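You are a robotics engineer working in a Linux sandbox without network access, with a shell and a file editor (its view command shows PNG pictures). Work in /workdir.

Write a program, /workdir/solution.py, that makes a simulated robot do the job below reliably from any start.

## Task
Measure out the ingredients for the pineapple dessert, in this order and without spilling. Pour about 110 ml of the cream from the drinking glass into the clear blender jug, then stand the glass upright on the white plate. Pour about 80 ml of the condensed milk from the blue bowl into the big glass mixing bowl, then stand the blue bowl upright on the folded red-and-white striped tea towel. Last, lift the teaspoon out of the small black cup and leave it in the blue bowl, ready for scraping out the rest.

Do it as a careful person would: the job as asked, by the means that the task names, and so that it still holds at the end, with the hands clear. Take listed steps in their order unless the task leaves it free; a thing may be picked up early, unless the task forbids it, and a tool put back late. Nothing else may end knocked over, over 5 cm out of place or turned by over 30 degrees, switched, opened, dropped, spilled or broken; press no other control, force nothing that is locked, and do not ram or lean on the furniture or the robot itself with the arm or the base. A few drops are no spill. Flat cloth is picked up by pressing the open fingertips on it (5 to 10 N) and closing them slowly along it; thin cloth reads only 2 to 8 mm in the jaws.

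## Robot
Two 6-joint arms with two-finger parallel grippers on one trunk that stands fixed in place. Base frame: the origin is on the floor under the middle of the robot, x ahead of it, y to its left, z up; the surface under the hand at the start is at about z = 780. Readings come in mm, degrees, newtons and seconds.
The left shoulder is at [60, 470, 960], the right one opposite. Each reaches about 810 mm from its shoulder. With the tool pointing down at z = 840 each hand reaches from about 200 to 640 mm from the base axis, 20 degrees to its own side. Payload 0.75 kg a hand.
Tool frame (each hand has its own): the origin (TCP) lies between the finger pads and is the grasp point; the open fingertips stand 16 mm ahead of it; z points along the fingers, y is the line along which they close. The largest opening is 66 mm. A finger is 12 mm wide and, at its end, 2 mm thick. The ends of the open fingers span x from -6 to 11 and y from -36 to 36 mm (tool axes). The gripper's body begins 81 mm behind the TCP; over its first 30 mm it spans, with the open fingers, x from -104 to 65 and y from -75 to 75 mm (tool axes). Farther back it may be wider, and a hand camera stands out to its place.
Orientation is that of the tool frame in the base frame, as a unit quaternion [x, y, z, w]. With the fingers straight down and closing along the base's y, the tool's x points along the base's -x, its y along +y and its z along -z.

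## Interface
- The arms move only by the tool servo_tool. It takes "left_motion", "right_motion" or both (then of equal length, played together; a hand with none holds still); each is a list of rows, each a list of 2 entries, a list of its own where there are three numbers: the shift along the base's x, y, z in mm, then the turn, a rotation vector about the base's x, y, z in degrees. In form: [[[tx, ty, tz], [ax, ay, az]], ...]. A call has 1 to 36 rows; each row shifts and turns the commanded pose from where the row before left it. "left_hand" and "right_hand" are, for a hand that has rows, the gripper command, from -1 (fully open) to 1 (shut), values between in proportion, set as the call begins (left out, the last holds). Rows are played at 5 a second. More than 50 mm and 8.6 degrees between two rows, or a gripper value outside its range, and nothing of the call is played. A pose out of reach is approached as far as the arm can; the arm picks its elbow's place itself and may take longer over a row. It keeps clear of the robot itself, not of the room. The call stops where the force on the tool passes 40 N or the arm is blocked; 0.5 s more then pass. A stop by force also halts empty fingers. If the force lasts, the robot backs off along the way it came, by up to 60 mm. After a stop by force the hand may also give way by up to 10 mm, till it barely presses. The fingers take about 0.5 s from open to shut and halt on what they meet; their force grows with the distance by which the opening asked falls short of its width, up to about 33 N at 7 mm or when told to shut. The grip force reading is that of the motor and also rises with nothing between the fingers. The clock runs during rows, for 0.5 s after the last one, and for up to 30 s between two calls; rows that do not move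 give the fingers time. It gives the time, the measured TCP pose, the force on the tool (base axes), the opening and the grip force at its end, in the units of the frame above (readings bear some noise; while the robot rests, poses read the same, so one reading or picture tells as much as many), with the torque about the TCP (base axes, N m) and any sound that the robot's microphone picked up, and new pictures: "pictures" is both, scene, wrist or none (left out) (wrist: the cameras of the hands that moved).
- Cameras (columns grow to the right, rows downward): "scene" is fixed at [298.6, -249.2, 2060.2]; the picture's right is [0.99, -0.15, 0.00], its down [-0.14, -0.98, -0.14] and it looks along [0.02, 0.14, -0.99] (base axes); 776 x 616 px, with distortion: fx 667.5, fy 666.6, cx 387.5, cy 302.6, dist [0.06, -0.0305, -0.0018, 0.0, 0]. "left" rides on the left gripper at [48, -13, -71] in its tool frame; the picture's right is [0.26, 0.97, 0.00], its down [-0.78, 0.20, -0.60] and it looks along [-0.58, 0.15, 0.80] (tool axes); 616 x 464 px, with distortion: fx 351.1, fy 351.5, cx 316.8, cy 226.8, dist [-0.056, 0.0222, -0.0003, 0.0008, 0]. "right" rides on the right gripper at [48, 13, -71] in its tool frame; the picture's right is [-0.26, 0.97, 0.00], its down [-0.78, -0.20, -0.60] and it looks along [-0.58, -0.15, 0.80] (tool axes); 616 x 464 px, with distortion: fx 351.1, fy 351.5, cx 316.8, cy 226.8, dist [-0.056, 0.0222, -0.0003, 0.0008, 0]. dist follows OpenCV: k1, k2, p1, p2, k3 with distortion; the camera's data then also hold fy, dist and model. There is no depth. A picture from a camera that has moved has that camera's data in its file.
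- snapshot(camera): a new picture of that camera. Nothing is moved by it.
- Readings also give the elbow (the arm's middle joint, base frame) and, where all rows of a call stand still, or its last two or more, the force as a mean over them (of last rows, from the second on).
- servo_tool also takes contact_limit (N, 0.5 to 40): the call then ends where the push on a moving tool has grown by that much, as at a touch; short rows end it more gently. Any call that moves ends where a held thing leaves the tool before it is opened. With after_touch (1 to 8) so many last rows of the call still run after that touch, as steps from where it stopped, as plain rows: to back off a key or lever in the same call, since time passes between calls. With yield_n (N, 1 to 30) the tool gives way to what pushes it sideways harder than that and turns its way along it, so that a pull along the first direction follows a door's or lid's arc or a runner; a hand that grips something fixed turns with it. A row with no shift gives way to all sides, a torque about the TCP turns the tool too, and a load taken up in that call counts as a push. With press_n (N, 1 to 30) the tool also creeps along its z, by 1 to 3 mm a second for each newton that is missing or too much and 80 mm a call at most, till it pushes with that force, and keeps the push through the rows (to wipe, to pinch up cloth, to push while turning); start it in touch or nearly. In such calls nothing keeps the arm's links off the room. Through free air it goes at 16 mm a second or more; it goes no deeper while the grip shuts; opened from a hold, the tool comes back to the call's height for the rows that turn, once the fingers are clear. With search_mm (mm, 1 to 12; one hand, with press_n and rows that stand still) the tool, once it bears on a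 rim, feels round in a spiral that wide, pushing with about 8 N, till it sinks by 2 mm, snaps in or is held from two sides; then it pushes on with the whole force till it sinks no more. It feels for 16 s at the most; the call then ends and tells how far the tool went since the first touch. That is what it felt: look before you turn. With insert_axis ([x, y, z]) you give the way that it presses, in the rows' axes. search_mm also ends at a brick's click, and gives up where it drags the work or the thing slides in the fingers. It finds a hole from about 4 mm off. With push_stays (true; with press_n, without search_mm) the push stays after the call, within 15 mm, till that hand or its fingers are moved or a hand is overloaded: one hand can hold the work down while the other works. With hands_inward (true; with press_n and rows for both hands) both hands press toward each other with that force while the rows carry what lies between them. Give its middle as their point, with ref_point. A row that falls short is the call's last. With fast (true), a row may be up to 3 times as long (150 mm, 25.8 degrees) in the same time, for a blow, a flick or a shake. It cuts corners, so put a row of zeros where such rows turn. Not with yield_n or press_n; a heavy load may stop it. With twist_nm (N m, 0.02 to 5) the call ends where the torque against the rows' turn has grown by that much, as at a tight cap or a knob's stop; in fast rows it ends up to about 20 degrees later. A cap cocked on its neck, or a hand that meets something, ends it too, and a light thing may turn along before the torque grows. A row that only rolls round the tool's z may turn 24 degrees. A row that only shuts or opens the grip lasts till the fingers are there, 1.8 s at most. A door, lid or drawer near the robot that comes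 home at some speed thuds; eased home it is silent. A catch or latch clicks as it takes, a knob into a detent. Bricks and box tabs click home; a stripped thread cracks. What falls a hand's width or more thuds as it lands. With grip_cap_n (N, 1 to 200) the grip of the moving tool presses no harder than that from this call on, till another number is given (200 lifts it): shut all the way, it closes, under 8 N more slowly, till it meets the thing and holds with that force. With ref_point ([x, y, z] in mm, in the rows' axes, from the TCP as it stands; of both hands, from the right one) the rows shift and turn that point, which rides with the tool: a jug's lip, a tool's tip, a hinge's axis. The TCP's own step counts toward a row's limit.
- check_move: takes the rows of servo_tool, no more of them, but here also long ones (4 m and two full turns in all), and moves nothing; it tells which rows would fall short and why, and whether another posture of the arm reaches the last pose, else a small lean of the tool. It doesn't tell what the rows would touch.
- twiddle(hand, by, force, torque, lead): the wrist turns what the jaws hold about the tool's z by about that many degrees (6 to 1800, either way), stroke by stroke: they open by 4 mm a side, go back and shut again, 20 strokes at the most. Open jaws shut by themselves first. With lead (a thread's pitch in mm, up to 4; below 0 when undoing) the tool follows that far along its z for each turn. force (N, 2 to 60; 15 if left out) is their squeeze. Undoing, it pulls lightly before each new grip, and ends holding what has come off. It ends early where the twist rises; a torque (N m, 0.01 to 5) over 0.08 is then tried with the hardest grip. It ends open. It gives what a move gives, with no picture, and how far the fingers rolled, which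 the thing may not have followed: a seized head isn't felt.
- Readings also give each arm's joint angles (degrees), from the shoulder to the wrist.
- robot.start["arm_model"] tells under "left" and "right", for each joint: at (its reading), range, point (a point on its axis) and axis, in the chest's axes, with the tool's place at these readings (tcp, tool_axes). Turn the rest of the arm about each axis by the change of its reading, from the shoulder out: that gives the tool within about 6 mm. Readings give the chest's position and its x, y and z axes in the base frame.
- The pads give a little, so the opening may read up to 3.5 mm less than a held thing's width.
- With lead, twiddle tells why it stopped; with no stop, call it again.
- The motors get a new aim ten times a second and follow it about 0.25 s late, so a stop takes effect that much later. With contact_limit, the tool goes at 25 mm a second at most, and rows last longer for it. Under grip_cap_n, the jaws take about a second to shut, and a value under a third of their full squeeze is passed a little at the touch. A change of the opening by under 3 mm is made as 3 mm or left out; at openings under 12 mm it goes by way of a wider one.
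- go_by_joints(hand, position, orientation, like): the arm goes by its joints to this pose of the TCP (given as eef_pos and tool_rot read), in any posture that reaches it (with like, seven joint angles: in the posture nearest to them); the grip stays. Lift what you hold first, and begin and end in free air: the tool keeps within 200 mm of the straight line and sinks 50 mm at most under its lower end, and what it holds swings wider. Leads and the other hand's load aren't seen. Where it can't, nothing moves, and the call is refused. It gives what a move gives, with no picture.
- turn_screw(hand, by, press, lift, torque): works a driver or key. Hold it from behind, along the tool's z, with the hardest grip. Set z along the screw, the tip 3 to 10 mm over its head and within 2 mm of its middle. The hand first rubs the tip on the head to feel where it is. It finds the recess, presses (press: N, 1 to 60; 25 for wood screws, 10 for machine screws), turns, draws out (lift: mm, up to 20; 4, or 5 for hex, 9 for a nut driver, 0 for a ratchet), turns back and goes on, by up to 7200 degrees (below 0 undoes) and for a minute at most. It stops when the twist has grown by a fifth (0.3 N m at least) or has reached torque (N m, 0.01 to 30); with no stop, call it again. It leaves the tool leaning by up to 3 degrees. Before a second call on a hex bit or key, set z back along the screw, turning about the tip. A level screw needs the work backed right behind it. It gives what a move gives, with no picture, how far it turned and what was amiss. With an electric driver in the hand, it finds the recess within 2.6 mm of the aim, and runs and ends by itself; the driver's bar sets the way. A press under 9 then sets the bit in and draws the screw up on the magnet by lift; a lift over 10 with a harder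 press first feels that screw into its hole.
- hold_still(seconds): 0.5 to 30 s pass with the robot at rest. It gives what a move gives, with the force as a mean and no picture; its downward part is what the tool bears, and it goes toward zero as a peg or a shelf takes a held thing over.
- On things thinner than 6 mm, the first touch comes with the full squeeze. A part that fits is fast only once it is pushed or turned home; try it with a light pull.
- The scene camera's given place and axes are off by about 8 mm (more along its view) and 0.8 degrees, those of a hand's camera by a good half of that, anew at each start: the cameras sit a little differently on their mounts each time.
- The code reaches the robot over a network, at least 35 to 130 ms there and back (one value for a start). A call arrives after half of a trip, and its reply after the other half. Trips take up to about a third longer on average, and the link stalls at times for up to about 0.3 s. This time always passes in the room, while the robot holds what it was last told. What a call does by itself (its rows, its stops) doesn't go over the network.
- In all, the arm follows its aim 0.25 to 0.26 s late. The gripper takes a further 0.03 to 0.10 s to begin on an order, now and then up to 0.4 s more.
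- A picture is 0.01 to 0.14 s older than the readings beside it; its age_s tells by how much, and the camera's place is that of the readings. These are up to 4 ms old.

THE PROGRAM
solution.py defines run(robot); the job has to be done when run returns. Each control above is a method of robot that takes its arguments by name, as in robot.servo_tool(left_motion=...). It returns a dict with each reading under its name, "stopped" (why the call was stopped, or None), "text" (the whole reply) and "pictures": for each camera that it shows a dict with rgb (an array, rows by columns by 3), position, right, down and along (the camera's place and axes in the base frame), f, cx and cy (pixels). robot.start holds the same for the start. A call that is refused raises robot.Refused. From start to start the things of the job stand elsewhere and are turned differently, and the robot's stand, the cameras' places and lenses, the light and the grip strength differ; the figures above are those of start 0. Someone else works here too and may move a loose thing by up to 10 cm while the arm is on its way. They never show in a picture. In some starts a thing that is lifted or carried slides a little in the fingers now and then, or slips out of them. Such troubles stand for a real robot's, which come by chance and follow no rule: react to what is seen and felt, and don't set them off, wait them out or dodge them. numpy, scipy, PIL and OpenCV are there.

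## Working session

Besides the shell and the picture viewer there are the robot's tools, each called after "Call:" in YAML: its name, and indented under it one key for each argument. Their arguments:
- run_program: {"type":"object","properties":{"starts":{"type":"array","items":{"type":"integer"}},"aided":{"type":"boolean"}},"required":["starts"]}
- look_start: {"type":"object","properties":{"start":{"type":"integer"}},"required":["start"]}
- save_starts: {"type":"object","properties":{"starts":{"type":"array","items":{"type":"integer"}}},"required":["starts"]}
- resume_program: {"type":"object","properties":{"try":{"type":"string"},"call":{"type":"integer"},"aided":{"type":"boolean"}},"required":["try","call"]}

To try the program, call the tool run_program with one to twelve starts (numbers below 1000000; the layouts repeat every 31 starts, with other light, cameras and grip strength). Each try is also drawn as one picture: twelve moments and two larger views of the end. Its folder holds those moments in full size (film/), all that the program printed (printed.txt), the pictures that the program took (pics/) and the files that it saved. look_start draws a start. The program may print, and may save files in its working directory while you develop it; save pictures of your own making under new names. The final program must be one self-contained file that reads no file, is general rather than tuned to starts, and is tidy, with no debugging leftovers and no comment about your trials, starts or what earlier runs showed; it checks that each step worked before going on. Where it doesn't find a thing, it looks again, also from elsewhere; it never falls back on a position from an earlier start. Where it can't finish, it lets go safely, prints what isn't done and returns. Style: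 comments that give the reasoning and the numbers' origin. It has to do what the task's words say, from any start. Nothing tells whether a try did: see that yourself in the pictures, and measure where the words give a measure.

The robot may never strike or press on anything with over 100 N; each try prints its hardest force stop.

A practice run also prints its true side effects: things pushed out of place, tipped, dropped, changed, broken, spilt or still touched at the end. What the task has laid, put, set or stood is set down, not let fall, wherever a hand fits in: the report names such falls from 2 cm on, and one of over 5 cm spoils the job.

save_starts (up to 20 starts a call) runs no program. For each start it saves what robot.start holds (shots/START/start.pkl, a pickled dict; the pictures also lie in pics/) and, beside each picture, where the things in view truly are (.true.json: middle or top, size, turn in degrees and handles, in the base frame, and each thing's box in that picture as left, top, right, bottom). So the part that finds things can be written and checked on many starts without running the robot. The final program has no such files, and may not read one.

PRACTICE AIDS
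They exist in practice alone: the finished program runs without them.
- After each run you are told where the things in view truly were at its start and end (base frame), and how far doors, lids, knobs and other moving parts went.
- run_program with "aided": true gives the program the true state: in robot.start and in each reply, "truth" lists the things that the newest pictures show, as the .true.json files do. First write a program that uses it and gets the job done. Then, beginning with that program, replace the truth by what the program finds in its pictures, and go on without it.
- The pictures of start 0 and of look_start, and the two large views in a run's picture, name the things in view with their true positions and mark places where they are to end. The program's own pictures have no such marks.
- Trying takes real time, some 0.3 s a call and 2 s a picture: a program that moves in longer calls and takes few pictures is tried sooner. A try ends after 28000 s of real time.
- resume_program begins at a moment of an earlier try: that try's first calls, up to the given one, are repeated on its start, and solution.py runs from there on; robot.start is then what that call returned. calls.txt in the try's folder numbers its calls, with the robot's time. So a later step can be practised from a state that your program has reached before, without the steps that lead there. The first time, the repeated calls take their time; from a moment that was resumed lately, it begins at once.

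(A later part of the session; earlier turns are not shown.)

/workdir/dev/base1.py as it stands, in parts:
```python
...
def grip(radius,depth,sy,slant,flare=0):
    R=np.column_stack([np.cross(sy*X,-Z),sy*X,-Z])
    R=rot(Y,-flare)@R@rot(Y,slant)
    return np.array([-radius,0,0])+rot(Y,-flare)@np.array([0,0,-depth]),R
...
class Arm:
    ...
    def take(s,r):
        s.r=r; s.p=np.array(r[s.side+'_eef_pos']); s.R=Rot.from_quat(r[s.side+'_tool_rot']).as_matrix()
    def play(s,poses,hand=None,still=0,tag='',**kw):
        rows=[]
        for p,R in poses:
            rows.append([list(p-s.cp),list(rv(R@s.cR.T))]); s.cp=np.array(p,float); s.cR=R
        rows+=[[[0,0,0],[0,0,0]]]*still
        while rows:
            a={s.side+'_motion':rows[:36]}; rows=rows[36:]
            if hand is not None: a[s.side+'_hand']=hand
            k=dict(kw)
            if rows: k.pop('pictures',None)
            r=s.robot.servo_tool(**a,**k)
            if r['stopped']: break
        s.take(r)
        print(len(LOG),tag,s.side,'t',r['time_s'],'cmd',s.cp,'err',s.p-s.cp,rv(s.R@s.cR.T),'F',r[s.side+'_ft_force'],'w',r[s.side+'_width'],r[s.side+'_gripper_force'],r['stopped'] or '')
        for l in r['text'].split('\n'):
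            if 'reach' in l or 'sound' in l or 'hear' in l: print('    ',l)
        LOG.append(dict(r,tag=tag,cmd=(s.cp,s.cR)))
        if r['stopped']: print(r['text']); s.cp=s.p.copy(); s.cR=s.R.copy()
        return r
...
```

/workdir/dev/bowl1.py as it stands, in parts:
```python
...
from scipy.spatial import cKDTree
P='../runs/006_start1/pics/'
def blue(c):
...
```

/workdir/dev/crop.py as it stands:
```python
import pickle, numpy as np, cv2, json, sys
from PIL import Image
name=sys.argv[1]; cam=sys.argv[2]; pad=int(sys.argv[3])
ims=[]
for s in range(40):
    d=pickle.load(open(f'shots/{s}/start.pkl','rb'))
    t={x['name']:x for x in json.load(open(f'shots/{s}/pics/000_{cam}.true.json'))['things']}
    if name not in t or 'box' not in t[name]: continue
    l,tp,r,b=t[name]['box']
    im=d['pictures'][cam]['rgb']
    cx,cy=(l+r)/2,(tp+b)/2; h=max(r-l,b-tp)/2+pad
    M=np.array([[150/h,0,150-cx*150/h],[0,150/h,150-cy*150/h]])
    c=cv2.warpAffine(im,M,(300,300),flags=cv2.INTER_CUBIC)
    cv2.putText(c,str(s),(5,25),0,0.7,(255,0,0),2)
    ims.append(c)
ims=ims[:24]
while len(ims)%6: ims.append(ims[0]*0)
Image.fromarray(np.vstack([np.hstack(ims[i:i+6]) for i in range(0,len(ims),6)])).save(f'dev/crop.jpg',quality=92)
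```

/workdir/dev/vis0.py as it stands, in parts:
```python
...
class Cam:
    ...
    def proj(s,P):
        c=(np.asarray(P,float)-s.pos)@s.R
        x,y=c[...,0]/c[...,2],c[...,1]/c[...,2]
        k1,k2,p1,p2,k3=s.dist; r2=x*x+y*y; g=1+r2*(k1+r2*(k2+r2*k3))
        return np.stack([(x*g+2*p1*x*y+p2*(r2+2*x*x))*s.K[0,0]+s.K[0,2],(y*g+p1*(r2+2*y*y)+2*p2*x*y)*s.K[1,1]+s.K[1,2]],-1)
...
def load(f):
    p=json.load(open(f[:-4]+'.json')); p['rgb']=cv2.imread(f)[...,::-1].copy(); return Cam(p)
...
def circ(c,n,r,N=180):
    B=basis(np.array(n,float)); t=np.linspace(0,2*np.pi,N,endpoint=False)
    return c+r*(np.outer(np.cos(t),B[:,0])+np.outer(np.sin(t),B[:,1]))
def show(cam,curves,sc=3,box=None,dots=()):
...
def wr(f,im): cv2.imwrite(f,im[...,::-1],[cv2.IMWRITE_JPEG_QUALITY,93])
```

View /workdir/dev/s.jpg

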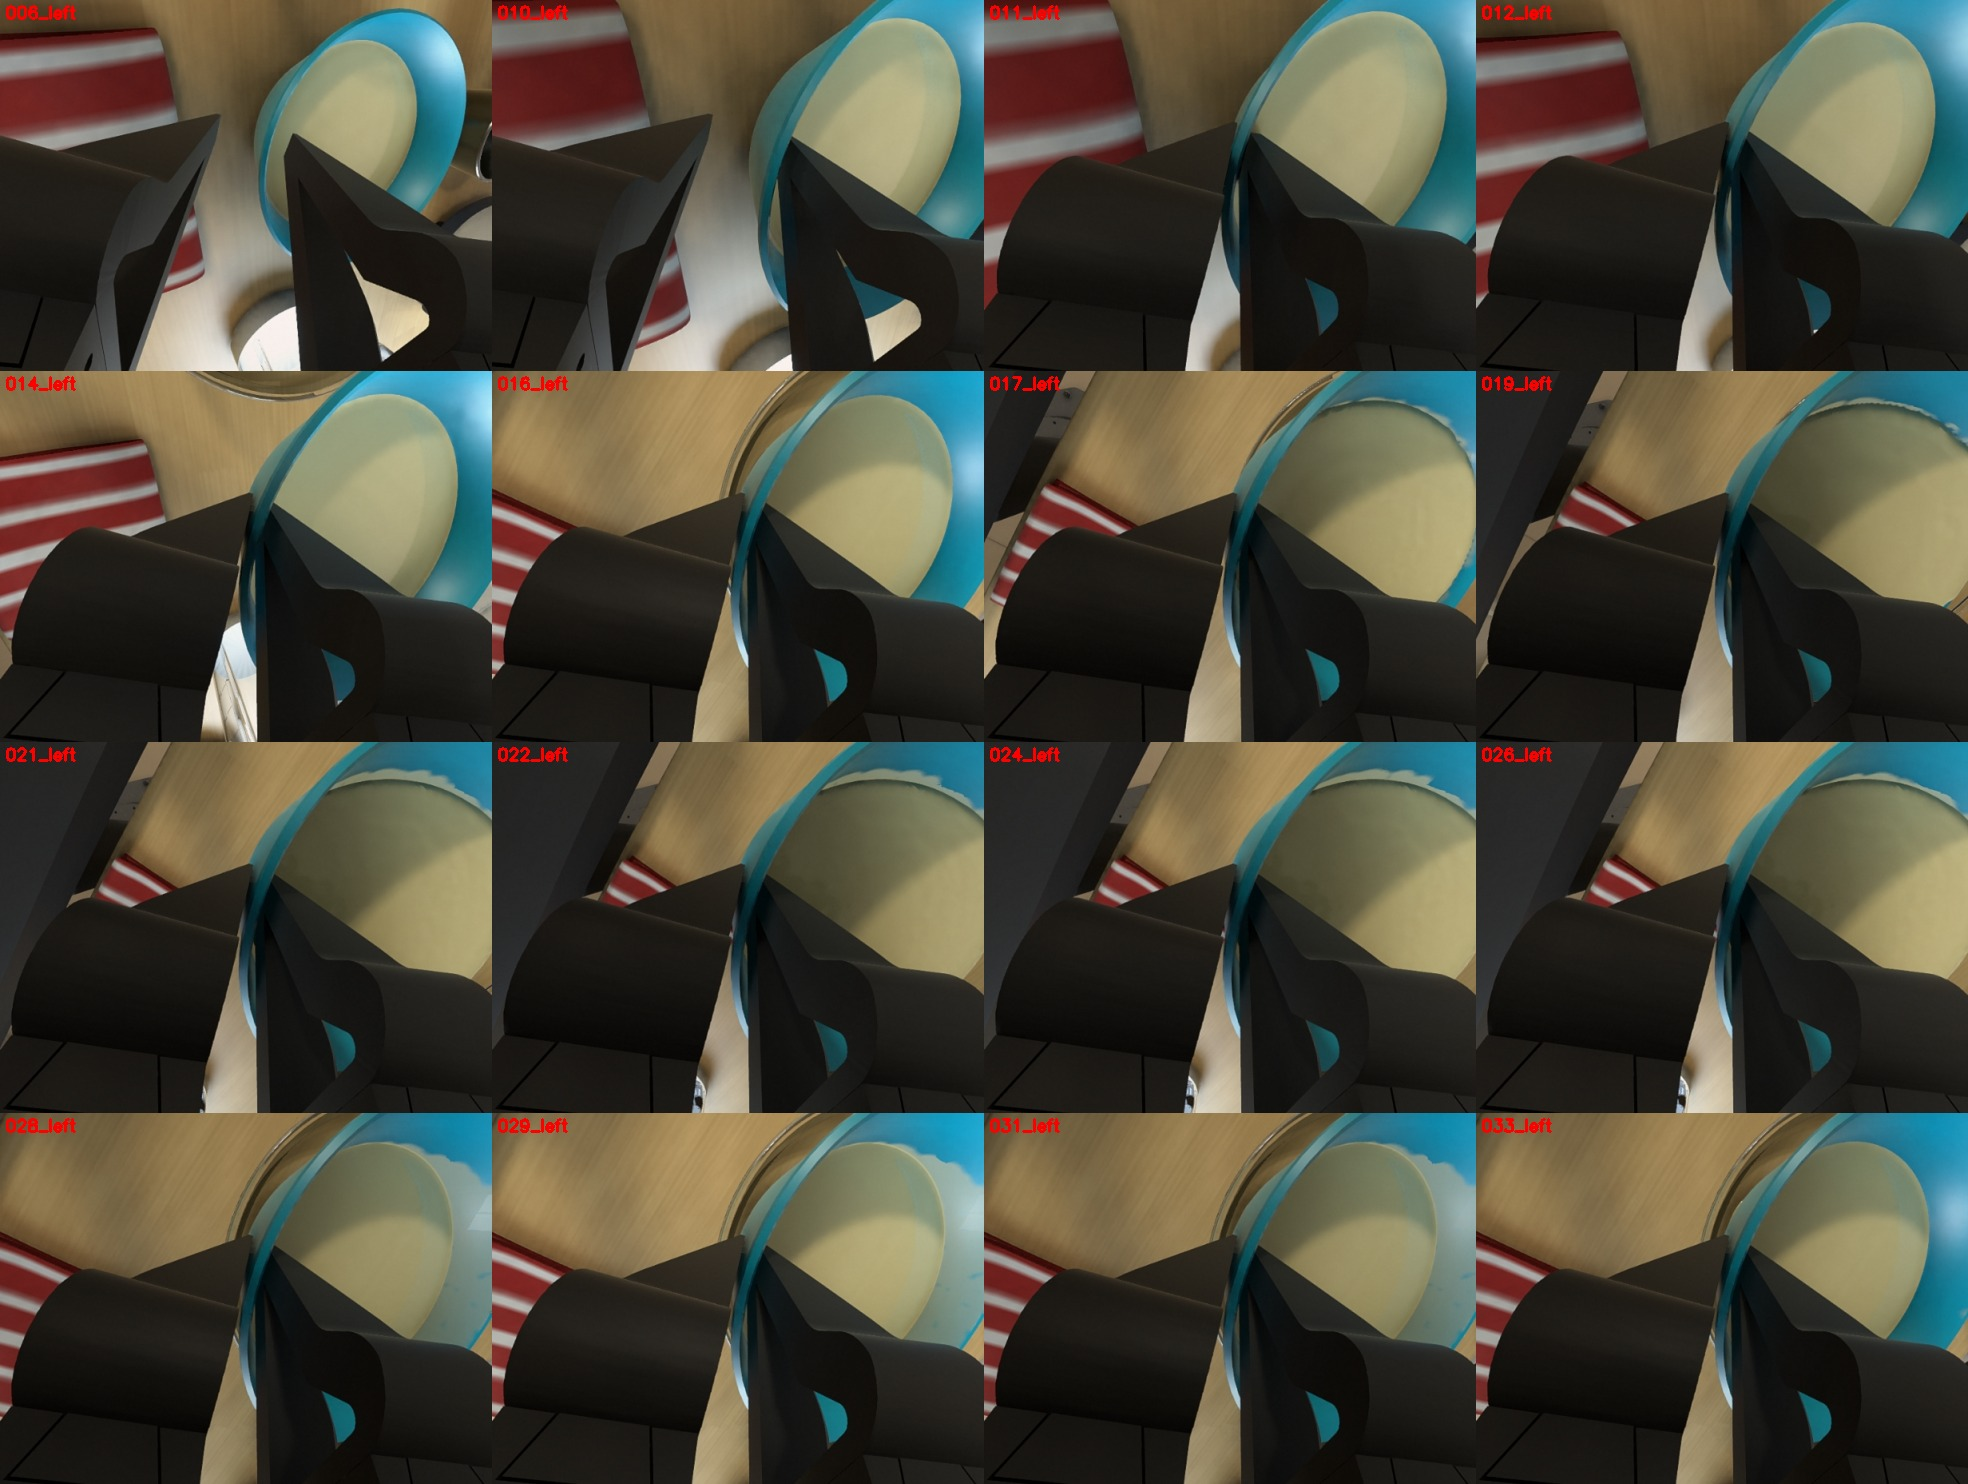

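```bash
cd /workdir; P=runs/004_start1/pics; python3 - <<'E'
import cv2, numpy as np
def L(f): 
    im=cv2.imread(f); im=(255*(im/255.)**0.6).astype(np.uint8); return cv2.resize(im[60:400],None,fx=1.5,fy=1.5,interpolation=cv2.INTER_CUBIC)
a=np.hstack([L('runs/005_start1/pics/004_right.png'),L('runs/005_start1/pics/007_right.png')])
b=np.hstack([L('runs/004_start1/pics/005_right.png'),L('runs/004_start1/pics/001_right.png')])
cv2.imwrite('dev/s.jpg',np.vstack([a,b]))
E
```

```text
(no output)
```

View /workdir/dev/s.jpg

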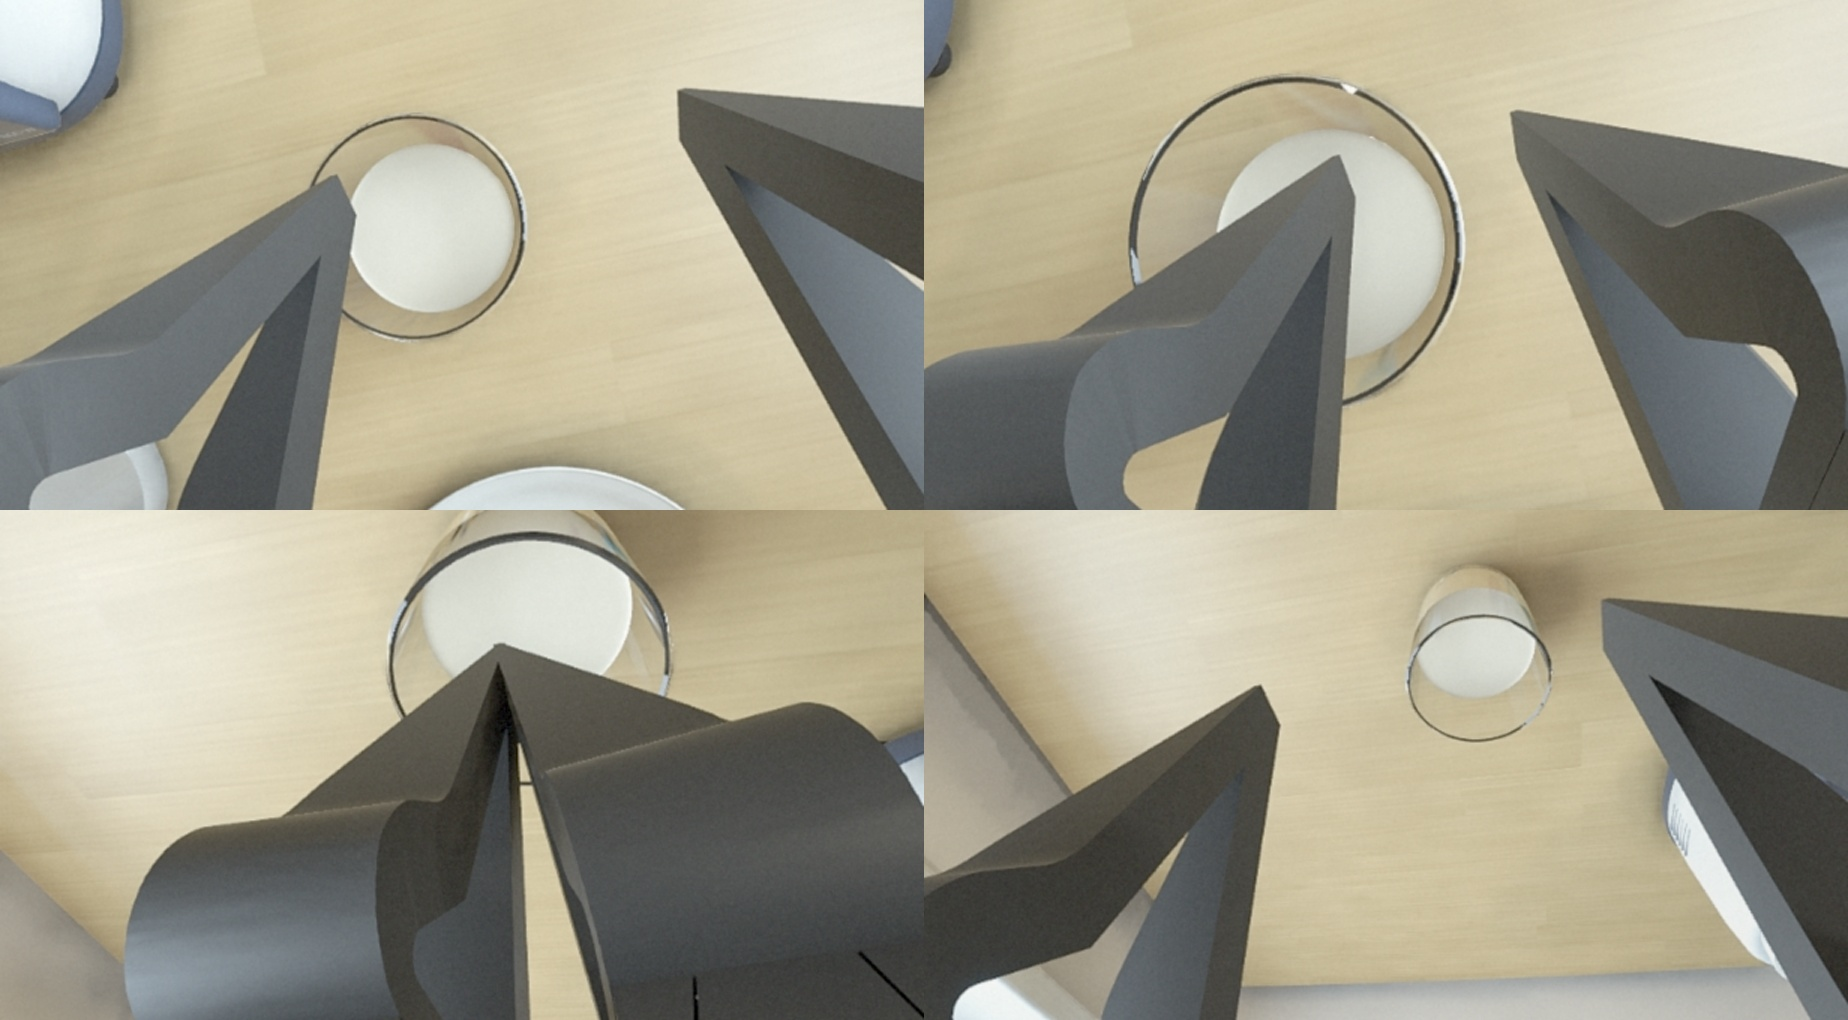

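```bash
cd /workdir/dev; cat > fing.py <<'E'
from vis0 import *
def mount(side):
    sg=1 if side=='right' else -1
    return np.array([48,13*sg,-71.7])
# mean nominal mount from data
Ms={}
for side in ('left','right'):
    ps=[];Rs=[]
    for s in range(40):
        d=pickle.load(open(f'../shots/{s}/start.pkl','rb')); c=Cam(d['pictures'][side]); R=Rot.from_quat(d[side+'_tool_rot']).as_matrix()
        ps.append(R.T@(c.pos-d[side+'_eef_pos'])); Rs.append(R.T@c.R)
    Ms[side]=(np.mean(ps,0),Rot.from_matrix(Rs).mean().as_matrix()); print(side,Ms[side][0],np.std(ps,0)); print(np.round(Ms[side][1],4).tolist())
data=[]  # (key, cam, width)
def tc(p,side):
    c=Cam(p); c.pos=Ms[side][0].copy(); c.R=Ms[side][1].copy()
    c.g=gaussian_filter(np.log(c.rgb.astype(float).sum(2)+30),0.8); return c
for s in range(40):
    d=pickle.load(open(f'../shots/{s}/start.pkl','rb'))
    for side in ('left','right'): data.append(((s,side),tc(d['pictures'][side],side),d[side+'_width']))
for run,side,tags in (('005_start1','right',('mid','low')),('006_start1','left',('mid','low','high')),('009_start1','left',('low',))):
    for r in pickle.load(open(f'../runs/{run}/log.pkl','rb')):
        if r['tag'] in tags and side in r.get('pictures',{}): data.append(((1,side),tc(r['pictures'][side],side),r[side+'_width']))
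def segs(m,w):
    A,B,C,D=m.reshape(4,3); out=[]
    for s in (1,-1):
        f=lambda P:(P+[0,w/2,0])*[1,s,1]
        for P,Q,n,t0 in ((C,A,14,.05),(A,B,5,.25),(B,D,14,.05)):
            t=np.linspace(t0,1-t0,n)[:,None]; out.append((f(P)+(f(Q)-f(P))*t,np.tile(f(Q)-f(P),(n,1))*s))
    return np.vstack([o[0] for o in out]),np.vstack([o[1] for o in out])
def pn(c,P,T):
    uv=c.proj(P); d=c.proj(P+T*1e-3)-uv; d/=np.linalg.norm(d,axis=-1,keepdims=True)
    return uv,np.stack([-d[...,1],d[...,0]],-1)
def samp(im,uv): return map_coordinates(im,[uv[...,1],uv[...,0]],order=1,mode='nearest')
# first guess by triangulating clicked points on start 1 right
c=data[3][1]
def tri(obs):
    f=lambda P:np.concatenate([c.proj((P+[0,w/2,0])*[1,s,1]-off)-uv for s,w,uv in obs])
    return f
def res(x):
    global off; off=x[6:9]
    return np.concatenate([tri([(-1,66,(222,177)),(1,66,(453,119)),(-1,33,(276,164)),(1,33,(391,133))])(x[:3]),tri([(-1,66,(237,203)),(1,66,(452,152)),(-1,33,(287,191)),(1,33,(395,165))])(x[3:6]),off[[0,2]]*.3])
r=least_squares(res,[8,0,16,-4,0,16,0,0,0]); print(r.x,r.fun)
A,B=r.x[:3],r.x[3:6]; off=r.x[6:]
def linefit(A,obs,z):
    def f(x):
        Q=np.array([*x,z]); o=[]
        for s,w,uv in obs:
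            a,q=[c.proj((P+[0,w/2,0])*[1,s,1]-off) for P in (A,Q)]; d=(q-a)/np.linalg.norm(q-a); o.append((uv-a)@[-d[1],d[0]])
        return o
    r=least_squares(f,[A[0],5]); print(r.x,r.fun); return np.array([*r.x,z])
C=linefit(A,[(-1,66,(20,297)),(1,66,(615,131)),(-1,33,(100,283)),(1,33,(590,170))],-12)
D=linefit(B,[(-1,66,(208,399)),(1,66,(590,399)),(-1,33,(275,399)),(1,33,(496,399))],-22)
m=np.concatenate([A,B,C,D])
keys=sorted(set(k for k,_,_ in data)); pose={}
g=np.stack(np.meshgrid(*[np.arange(-10,10.1,1)]*3),-1).reshape(-1,1,3)
for k,c,w in data[:80]:
    P,T=segs(m,w); uv,n=pn(c,P-g,T)
    sc=np.clip(samp(c.g,uv+3*n)-samp(c.g,uv-3*n),-.6,.6).mean(1)
    if k==keys[0]: print(sc.max(),sc.min())
    sg=1 if sc.max()>-sc.min() else -1
    pose[k]=np.r_[g[np.argmax(sg*sc),0],0,0,0]
print('sg',sg)
def W(P,x): return (P-x[:3]-Ms['left'][0]*[1,0,1])@Rot.from_rotvec(x[3:],degrees=True).as_matrix()+Ms['left'][0]*[1,0,1]
for it,rng in enumerate((6,3,2)):
    obs=[]
    for k,c,w in data:
        P,T=segs(m,w); uv,n=pn(c,W(P,pose[k]),T); t=np.arange(-rng,rng+.01,.1)
        pr=samp(c.g,uv[:,None]+n[:,None]*(t[:,None]+.7))-samp(c.g,uv[:,None]+n[:,None]*(t[:,None]-.7))
        lin=lambda o:np.exp(samp(c.g,uv[:,None]+n[:,None]*(t[:,None]+o)))
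        j=np.argmax(sg*(lin(.7)-lin(-.7)),1); ok=(np.max(sg*pr,1)>.12)&(uv[:,0]>4)&(uv[:,0]<611)&(uv[:,1]<459)
        obs.append((uv+n*t[j][:,None],n,ok))
    def unpack(x): 
        mm=m.copy(); mm[[0,1,2,3,4,5,6,7,9,10]]=x[:10]; return mm,{k:x[10+6*i:16+6*i] for i,k in enumerate(keys)}
    def res(x):
        mm,ps=unpack(x)
        o=[(((c.proj(W(segs(mm,w)[0],ps[k]))-e)*n).sum(1)*ok)/.3 for (k,c,w),(e,n,ok) in zip(data,obs)]
        return np.concatenate(o+[ps[k]/[5,5,5,.6,.6,.6] for k in keys])
    from scipy.sparse import lil_matrix
    S=lil_matrix((len(data)*66+6*len(keys),10+6*len(keys)),dtype=int); S[:len(data)*66,:10]=1
    for j,(k,_,_) in enumerate(data): i=keys.index(k); S[j*66:j*66+66,10+6*i:16+6*i]=1
    for i in range(len(keys)): S[len(data)*66+6*i:len(data)*66+6*i+6,10+6*i:16+6*i]=1
    r=least_squares(res,np.concatenate([m[[0,1,2,3,4,5,6,7,9,10]]]+[pose[k] for k in keys]),jac_sparsity=S,loss='soft_l1',max_nfev=40,x_scale='jac')
    m,pose=unpack(r.x); print(m.reshape(4,3),np.median(np.abs(r.fun[:len(data)*66]))*.3)
    a=np.array([pose[k] for k in keys]); print(a.mean(0),a.std(0),np.abs(a).max(0))
print(pose[(1,'left')],pose[(1,'right')])
ims=[show(c,[W(segs(m,w)[0],pose[k])],1) for k,c,w in (data[0],data[11],data[20],data[81],data[83],data[-1])]
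wr('s.jpg',np.vstack([np.hstack(ims[:3]),np.hstack(ims[3:])]))
E
time python3 fing.py
```

```text
left [ 48.14 -12.74 -71.25] [0.39 0.4  0.36]
[[0.256, -0.7757, -0.5768], [0.9667, 0.2056, 0.1525], [0.0003, -0.5966, 0.8025]]
right [ 47.91  12.62 -71.85] [0.49 0.51 0.16]
[[-0.2556, -0.7757, -0.5771], [0.9668, -0.205, -0.1527], [0.0001, -0.5969, 0.8023]]
[ 7.63 -0.   18.78 -2.99  0.01 20.69  0.   -6.27 -0.  ] [-0.15 -0.93  0.06  0.71 -0.67 -1.28  0.22  1.46 -0.08 -0.79  0.4   0.53  0.07 -0.51  0.1   0.58  0.   -0.  ]
[13.82 12.83] [-0.1  -2.48 -1.98 -0.25]
[-20.11   4.73] [ 1.04  1.18  0.12 -0.49]
0.5377897803940194 -0.10088168781511349
sg 1
[[  7.47   0.26  15.08]
 [ -2.5   -0.22  14.07]
 [ 12.76  12.6  -12.  ]
 [-15.26   3.38 -22.  ]] 0.11861125782544762
[-1.05 -0.46 -0.91 -0.09 -0.   -0.01] [3.77 2.9  4.45 0.34 0.32 0.4 ] [9.88 9.55 9.85 0.98 0.85 1.74]
[[  7.83   0.21  15.47]
 [ -2.2   -0.21  14.52]
 [ 13.24  12.56 -12.  ]
 [-15.37   3.46 -22.  ]] 0.11791489072775435
[-0.76 -0.41 -0.37 -0.08  0.01 -0.  ] [3.75 2.87 4.46 0.29 0.27 0.4 ] [9.53 9.52 9.27 0.8  0.73 1.74]
[[  8.24   0.18  15.45]
 [ -1.8   -0.22  14.53]
 [ 13.63  12.54 -12.  ]
 [-14.97   3.43 -22.  ]] 0.11620924825651582
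[-0.38 -0.42 -0.35 -0.08  0.01 -0.  ] [3.74 2.85 4.43 0.29 0.27 0.4 ] [9.19 9.47 9.23 0.8  0.65 1.74]
[-0.25 -0.05 -4.18 -0.13  0.23 -0.53] [ 1.78 -5.47 -5.68  0.25 -0.36  0.37]
real	0m41.536s
user	0m40.638s
sys	0m0.851s
```

View /workdir/dev/s.jpg

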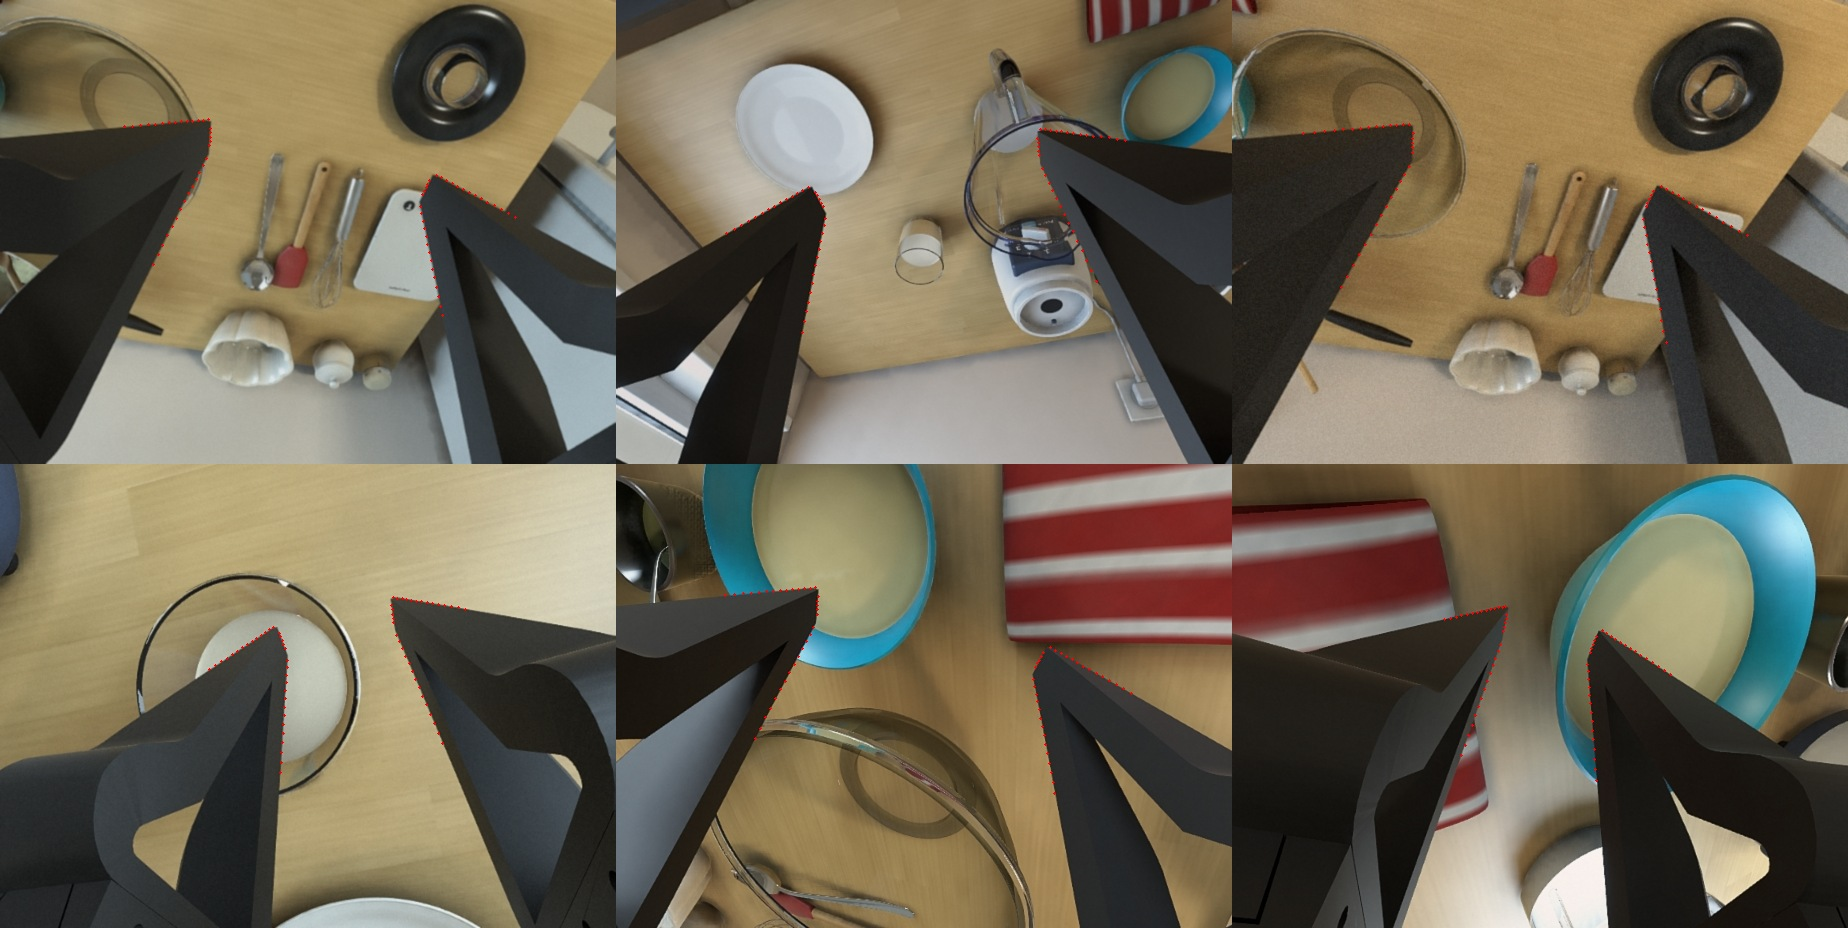

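```bash
cd /workdir; sed -i 's/ims=ims\[:24\]/ims=ims[int(sys.argv[4]):int(sys.argv[5])]/' dev/crop.py; python3 dev/crop.py "blender jug" scene 8 4 10; cp dev/crop.jpg dev/c1.jpg; python3 dev/crop.py "glass mixing bowl" scene 8 6 12;  cp dev/crop.jpg dev/c2.jpg; python3 dev/crop.py "teaspoon" scene 22 6 12;  cp dev/crop.jpg dev/c3.jpg;  python3 dev/crop.py "drinking glass" scene 12 6 12;  python3 -c "
import cv2,numpy as np
cv2.imwrite('dev/s.jpg',np.vstack([cv2.imread('dev/'+f+'.jpg') for f in ('c1','c2','c3','crop')]))"
```

```text
(no output)
```

View /workdir/dev/s.jpg

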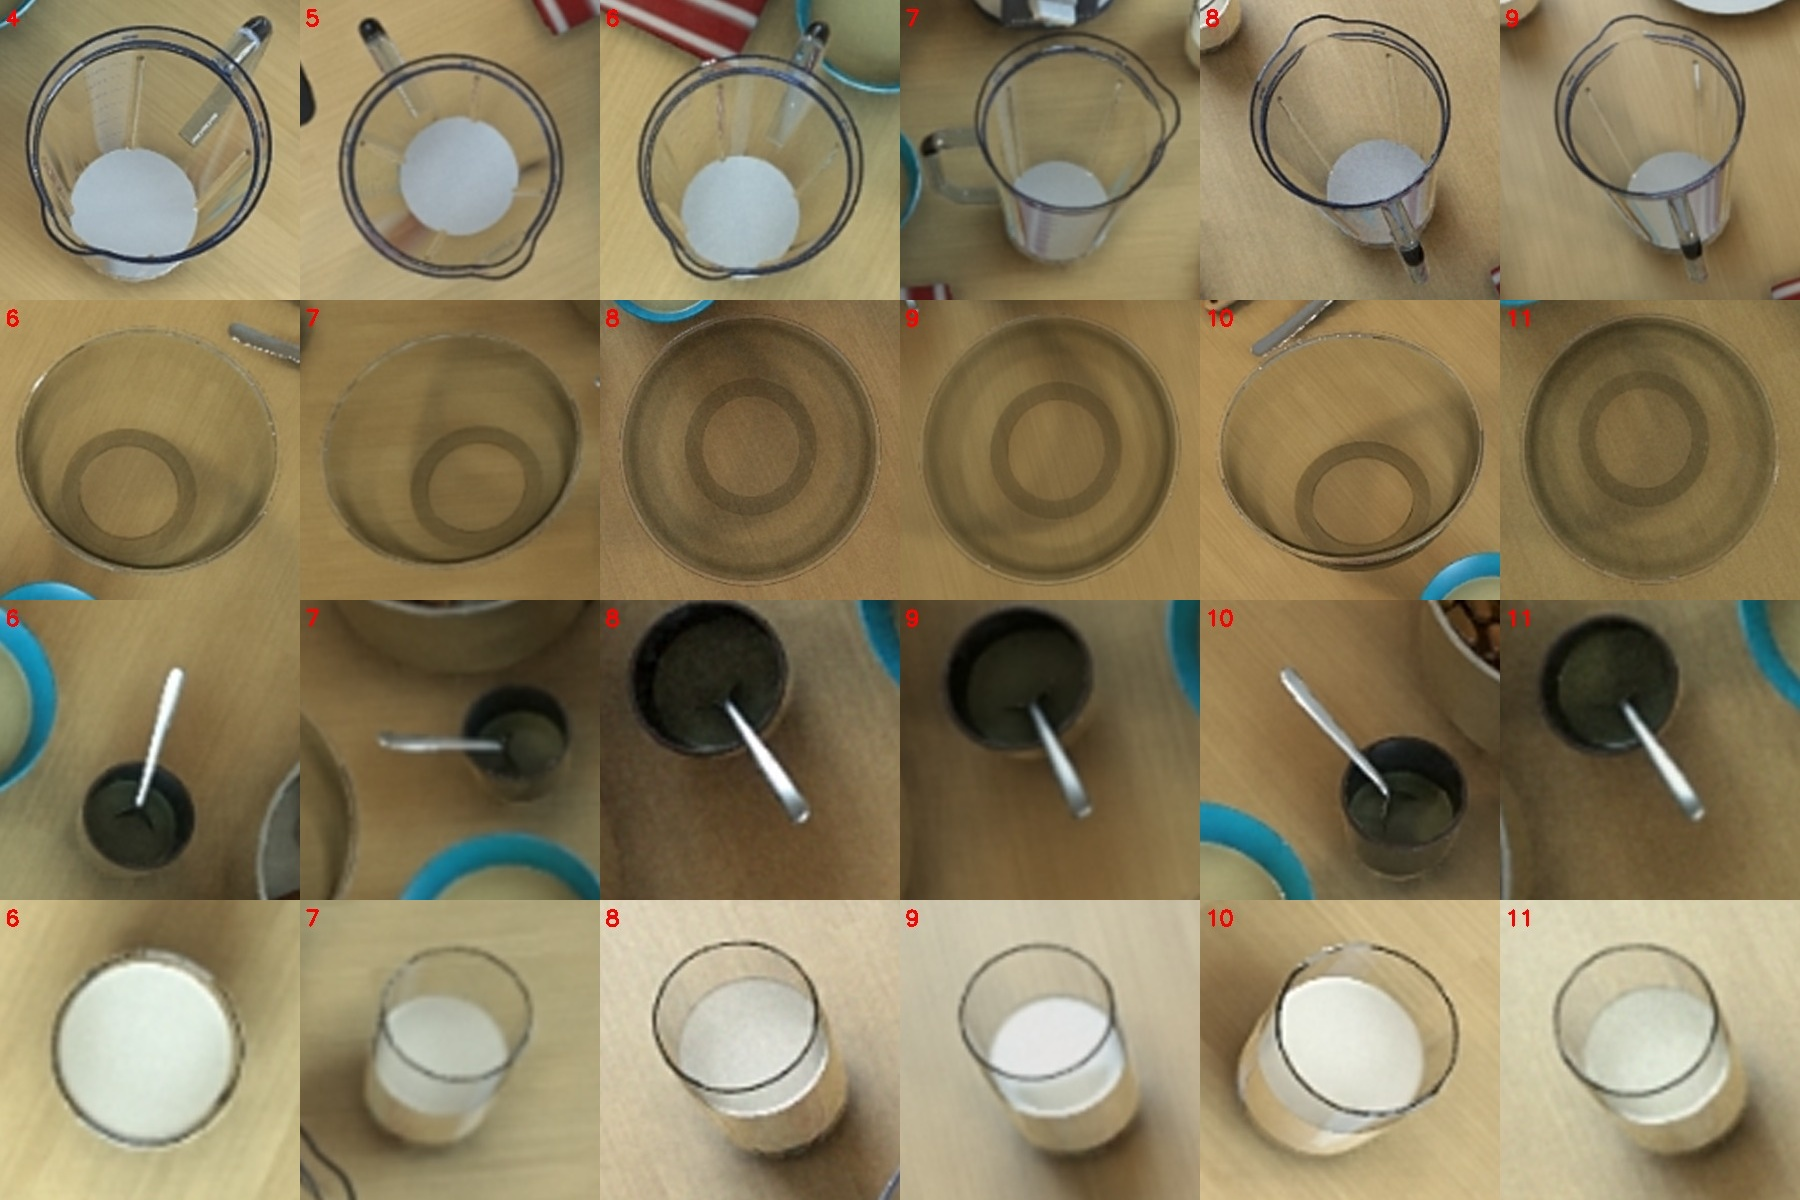

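```bash
cd /workdir/dev; cat > prof.py <<'E'
from vis0 import *
def samp(im,uv): return np.stack([map_coordinates(im[...,k],[uv[...,1],uv[...,0]],order=1,mode='nearest') for k in range(3)],-1)
t=np.linspace(0,2*np.pi,120,endpoint=False); U=np.column_stack([np.cos(t),np.sin(t),0*t])
def polar(c,f,cen,rs): return samp(f,c.proj(cen+rs[:,None,None]*U))
spec={'glass':('drinking glass',872,(33,45)),'jug':('blender jug',1001,(62,80)),'jugbase':('blender jug',790,(36,55)),'plate':('side plate',800,(92,106)),'bowl':('blue bowl',841,(60,72)),'mix':('glass mixing bowl',881,(108,120)),'mixfoot':('glass mixing bowl',782,(36,64)),'cup':('teaspoon',836,(22,38))}
out={k:[] for k in spec}; offs={k:[] for k in spec}
for s in range(1,40):
    d=pickle.load(open(f'../shots/{s}/start.pkl','rb')); c=Cam(d['pictures']['scene']); f=c.rgb.astype(float)
    T={x['name']:x for x in json.load(open(f'../shots/{s}/pics/000_scene.true.json'))['things']}
    g=np.stack(np.meshgrid(np.arange(250,650,10),np.arange(-500,450,10),[780]),-1).reshape(-1,3); uv=c.proj(g); ok=(uv>0).all(1)&(uv<[775,615]).all(1)
    med=np.median(samp(f,uv[ok]),0); f=f/med*[165,140,90]
    if s<8: print(med)
    off=np.zeros(2)
    for k in ['bowl']+[k for k in spec if k!='bowl']:
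        n,z,(r0,r1)=spec[k]; cen=np.array([*T[n]['centre'][:2],z],float)
        if n=='blender jug': a=np.radians(T[n]['yaw']); cen[:2]+=20*np.array([np.cos(a),np.sin(a)])
        if k=='cup': cen[:2]+=[6,-29]
        rs=np.arange(r0,r1,1.); best=off.copy()
        for rad,st in ((36 if k=='bowl' else 12,3),(3,1),(1,.34)):
            cand=[best+[a,b] for a in np.arange(-rad,rad+.01,st) for b in np.arange(-rad,rad+.01,st)]
            sc=[np.square(np.diff(np.median(polar(c,f,cen+[*o,0],rs)[:,::3],1),axis=0)).sum() for o in cand]
            best=cand[int(np.argmax(sc))]
        if k=='bowl': off=best
        offs[k].append(best-(0 if k=='bowl' else off))
        out[k].append(np.median(polar(c,f,cen+[*best,0],np.arange(r0-6,r1+6,1.)),1))
    if s>=14: break
for k,(n,z,(r0,r1)) in spec.items():
    print(k,'off',np.median(offs[k],0),np.std(offs[k],0))
    m=np.median(out[k],0); print('  '+' '.join('%d:%d,%d,%d'%(r,*v) for r,v in zip(np.arange(r0-6,r1+6),m)))
E
time python3 prof.py
```

```text
[162.12 138.3  101.5 ]
[137.34 120.1   90.99]
[194.11 153.06  98.57]
[158.97 142.91  99.88]
[155.24 135.19  94.22]
[162.13 144.86 100.67]
[142.37 125.07  82.  ]
glass off [-0.81  3.19] [5.73 4.56]
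  27:223,214,177 28:222,213,175 29:220,212,176 30:218,211,175 31:216,208,169 32:213,203,167 33:207,195,160 34:198,185,147 35:202,181,138 36:194,173,132 37:166,152,112 38:146,132,97 39:154,140,102 40:180,164,117 41:195,174,126 42:195,175,127 43:196,179,126 44:199,181,126 45:201,182,126 46:201,181,127 47:201,181,127 48:202,182,127 49:202,183,126 50:202,182,127
jug off [0.68 2.69] [4.89 3.08]
  56:165,143,99 57:165,143,101 58:162,143,99 59:161,143,99 60:158,141,97 61:158,140,97 62:155,137,95 63:154,136,96 64:151,131,93 65:136,125,92 66:132,118,93 67:142,126,93 68:143,127,94 69:138,127,101 70:140,127,102 71:140,126,97 72:128,116,90 73:98,88,65 74:93,81,58 75:131,115,82 76:152,140,101 77:165,148,104 78:173,152,100 79:172,152,99 80:172,152,99 81:171,151,99 82:173,152,99 83:173,153,99 84:174,153,99 85:174,153,99
jugbase off [1.02 2.68] [7.8 4.8]
  30:167,173,160 31:166,171,158 32:166,170,157 33:166,169,156 34:165,169,155 35:164,168,155 36:164,168,154 37:164,166,153 38:164,162,147 39:161,161,142 40:161,158,141 41:161,155,137 42:160,155,133 43:159,153,131 44:159,152,133 45:159,150,126 46:158,145,113 47:155,139,103 48:149,134,97 49:144,133,93 50:145,130,91 51:144,128,90 52:145,128,87 53:146,129,87 54:146,131,87 55:148,130,88 56:151,131,88 57:151,132,89 58:150,132,89 59:151,133,89 60:151,133,89
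plate off [-1.65  5.86] [5.53 4.32]
  86:221,228,211 87:221,229,212 88:221,226,212 89:221,226,211 90:222,227,211 91:223,227,210 92:223,227,211 93:223,226,211 94:220,223,209 95:218,220,201 96:214,218,200 97:207,210,196 98:199,201,183 99:180,178,153 100:151,144,120 101:144,134,98 102:142,130,89 103:142,129,90 104:143,130,91 105:145,132,93 106:148,134,94 107:151,136,94 108:155,139,96 109:159,141,98 110:161,143,99 111:163,144,99
bowl off [-1.15 -3.81] [12.32  8.34]
  54:70,100,83 55:57,97,84 56:43,97,86 57:36,99,87 58:33,100,90 59:31,100,95 60:30,102,100 61:28,103,104 62:29,106,107 63:32,109,112 64:41,116,117 65:54,125,128 66:67,123,119 67:79,118,103 68:87,110,92 69:98,106,85 70:107,104,74 71:112,103,70 72:114,104,68 73:117,104,67 74:118,104,68 75:120,104,67 76:120,104,68 77:121,105,68
mix off [-1.14  0.85] [4.39 3.85]
  102:120,100,58 103:118,97,56 104:116,95,55 105:113,92,53 106:109,90,52 107:106,89,51 108:107,88,50 109:109,91,50 110:115,96,53 111:115,97,55 112:117,99,56 113:121,101,59 114:131,109,67 115:145,122,76 116:148,124,78 117:152,127,80 118:148,126,80 119:153,127,80 120:159,131,80 121:160,132,81 122:162,133,82 123:163,133,81 124:163,133,80 125:164,134,80
mixfoot off [-2.31  2.68] [8.57 6.51]
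  30:139,112,66 31:139,112,66 32:138,112,66 33:138,111,66 34:137,111,65 35:137,110,65 36:136,110,65 37:135,109,65 38:135,109,64 39:134,108,64 40:133,107,63 41:132,107,62 42:132,107,61 43:131,107,61 44:131,107,61 45:130,107,62 46:126,102,60 47:120,97,57 48:122,98,57 49:119,96,56 50:120,97,57 51:122,100,58 52:127,103,60 53:128,105,61 54:127,105,61 55:126,103,60 56:126,102,60 57:124,101,60 58:123,100,59 59:121,99,58 60:120,99,57 61:119,96,56 62:119,96,54 63:119,96,55 64:120,99,57 65:121,100,60 66:124,101,59 67:126,103,59 68:126,104,59 69:127,104,59
cup off [-1.98  1.86] [4.11 4.33]
  16:45,45,30 17:43,44,29 18:43,44,30 19:43,44,30 20:43,44,30 21:43,44,29 22:43,44,27 23:42,43,27 24:41,42,26 25:38,39,26 26:38,37,25 27:37,37,25 28:35,36,25 29:35,36,24 30:38,36,26 31:42,39,26 32:49,44,30 33:58,51,36 34:76,64,43 35:93,79,51 36:98,81,52 37:100,83,52 38:101,83,51 39:101,84,51 40:102,84,51 41:102,84,51 42:100,84,51 43:102,85,52
real	0m6.939s
user	0m6.984s
sys	0m0.120s
```

```bash
cd /workdir/dev; python3 - <<'E'
import pickle
for r in pickle.load(open('../runs/009_start2/log.pkl','rb'))[:10]:
    print(r['tag'],r['time_s'],r['left_eef_pos'],[(t['centre']) for t in r.get('truth',[]) if t['name']=='blue bowl'])
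E
cat > simview.py <<'E'
exec(open('base1.py').read())
from vis0 import *
d=pickle.load(open('../runs/009_start1/log.pkl','rb'))
r=[x for x in d if x['tag']=='up'][0]; c=Cam(r['pictures']['left'])
c.pos=np.array([48.14,-12.74,-71.25])+[-.25,0,-4.2]; c.R=np.array([[0.256, -0.7757, -0.5768], [0.9667, 0.2056, 0.1525], [0.0003, -0.5966, 0.8025]])
c.rgb=np.where((c.rgb.sum(2)<190)[...,None],c.rgb,200).astype(np.uint8)
ims=[]
for sy,sl,fl in ((1,22,20),(1,30,20),(1,40,20),(1,30,15),(-1,0,20),(-1,15,20)):
    gp,gR=grip(64,12,sy,sl,fl)
    f=lambda P:(P-gp)@gR
    ims.append(show(c,[f(circ(np.zeros(3),Z,66.5)),f(circ(-Z*21,Z,55)),f(circ(-Z*31,Z,51))],1))
wr('s.jpg',np.vstack([np.hstack(ims[:3]),np.hstack(ims[3:])]))
E
python3 simview.py
```

```text
high 7.0 [403.1, 135.4, 1043.4] [[460.0, 110.0, 811.0]]
mid 8.6 [378.3, 144.3, 916.2] [[460.0, 110.0, 811.0]]
 9.6 [388.2, 138.4, 871.2] [[460.0, 110.0, 811.0]]
 10.6 [389.4, 139.2, 867.4] [[460.0, 110.0, 811.0]]
low 11.6 [391.9, 139.6, 868.7] [[460.0, 110.0, 811.0]]
 12.6 [399.6, 136.5, 827.3] [[485.0, 91.0, 811.0]]
 13.6 [406.2, 131.2, 825.4] [[485.0, 91.0, 811.0]]
in 14.6 [406.5, 132.2, 826.1] [[485.0, 91.0, 811.0]]
shut 16.6 [406.5, 132.1, 826.1] [[485.0, 91.0, 811.0]]
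lift 19.2 [403.1, 138.4, 856.7] [[485.0, 91.0, 811.0]]
```

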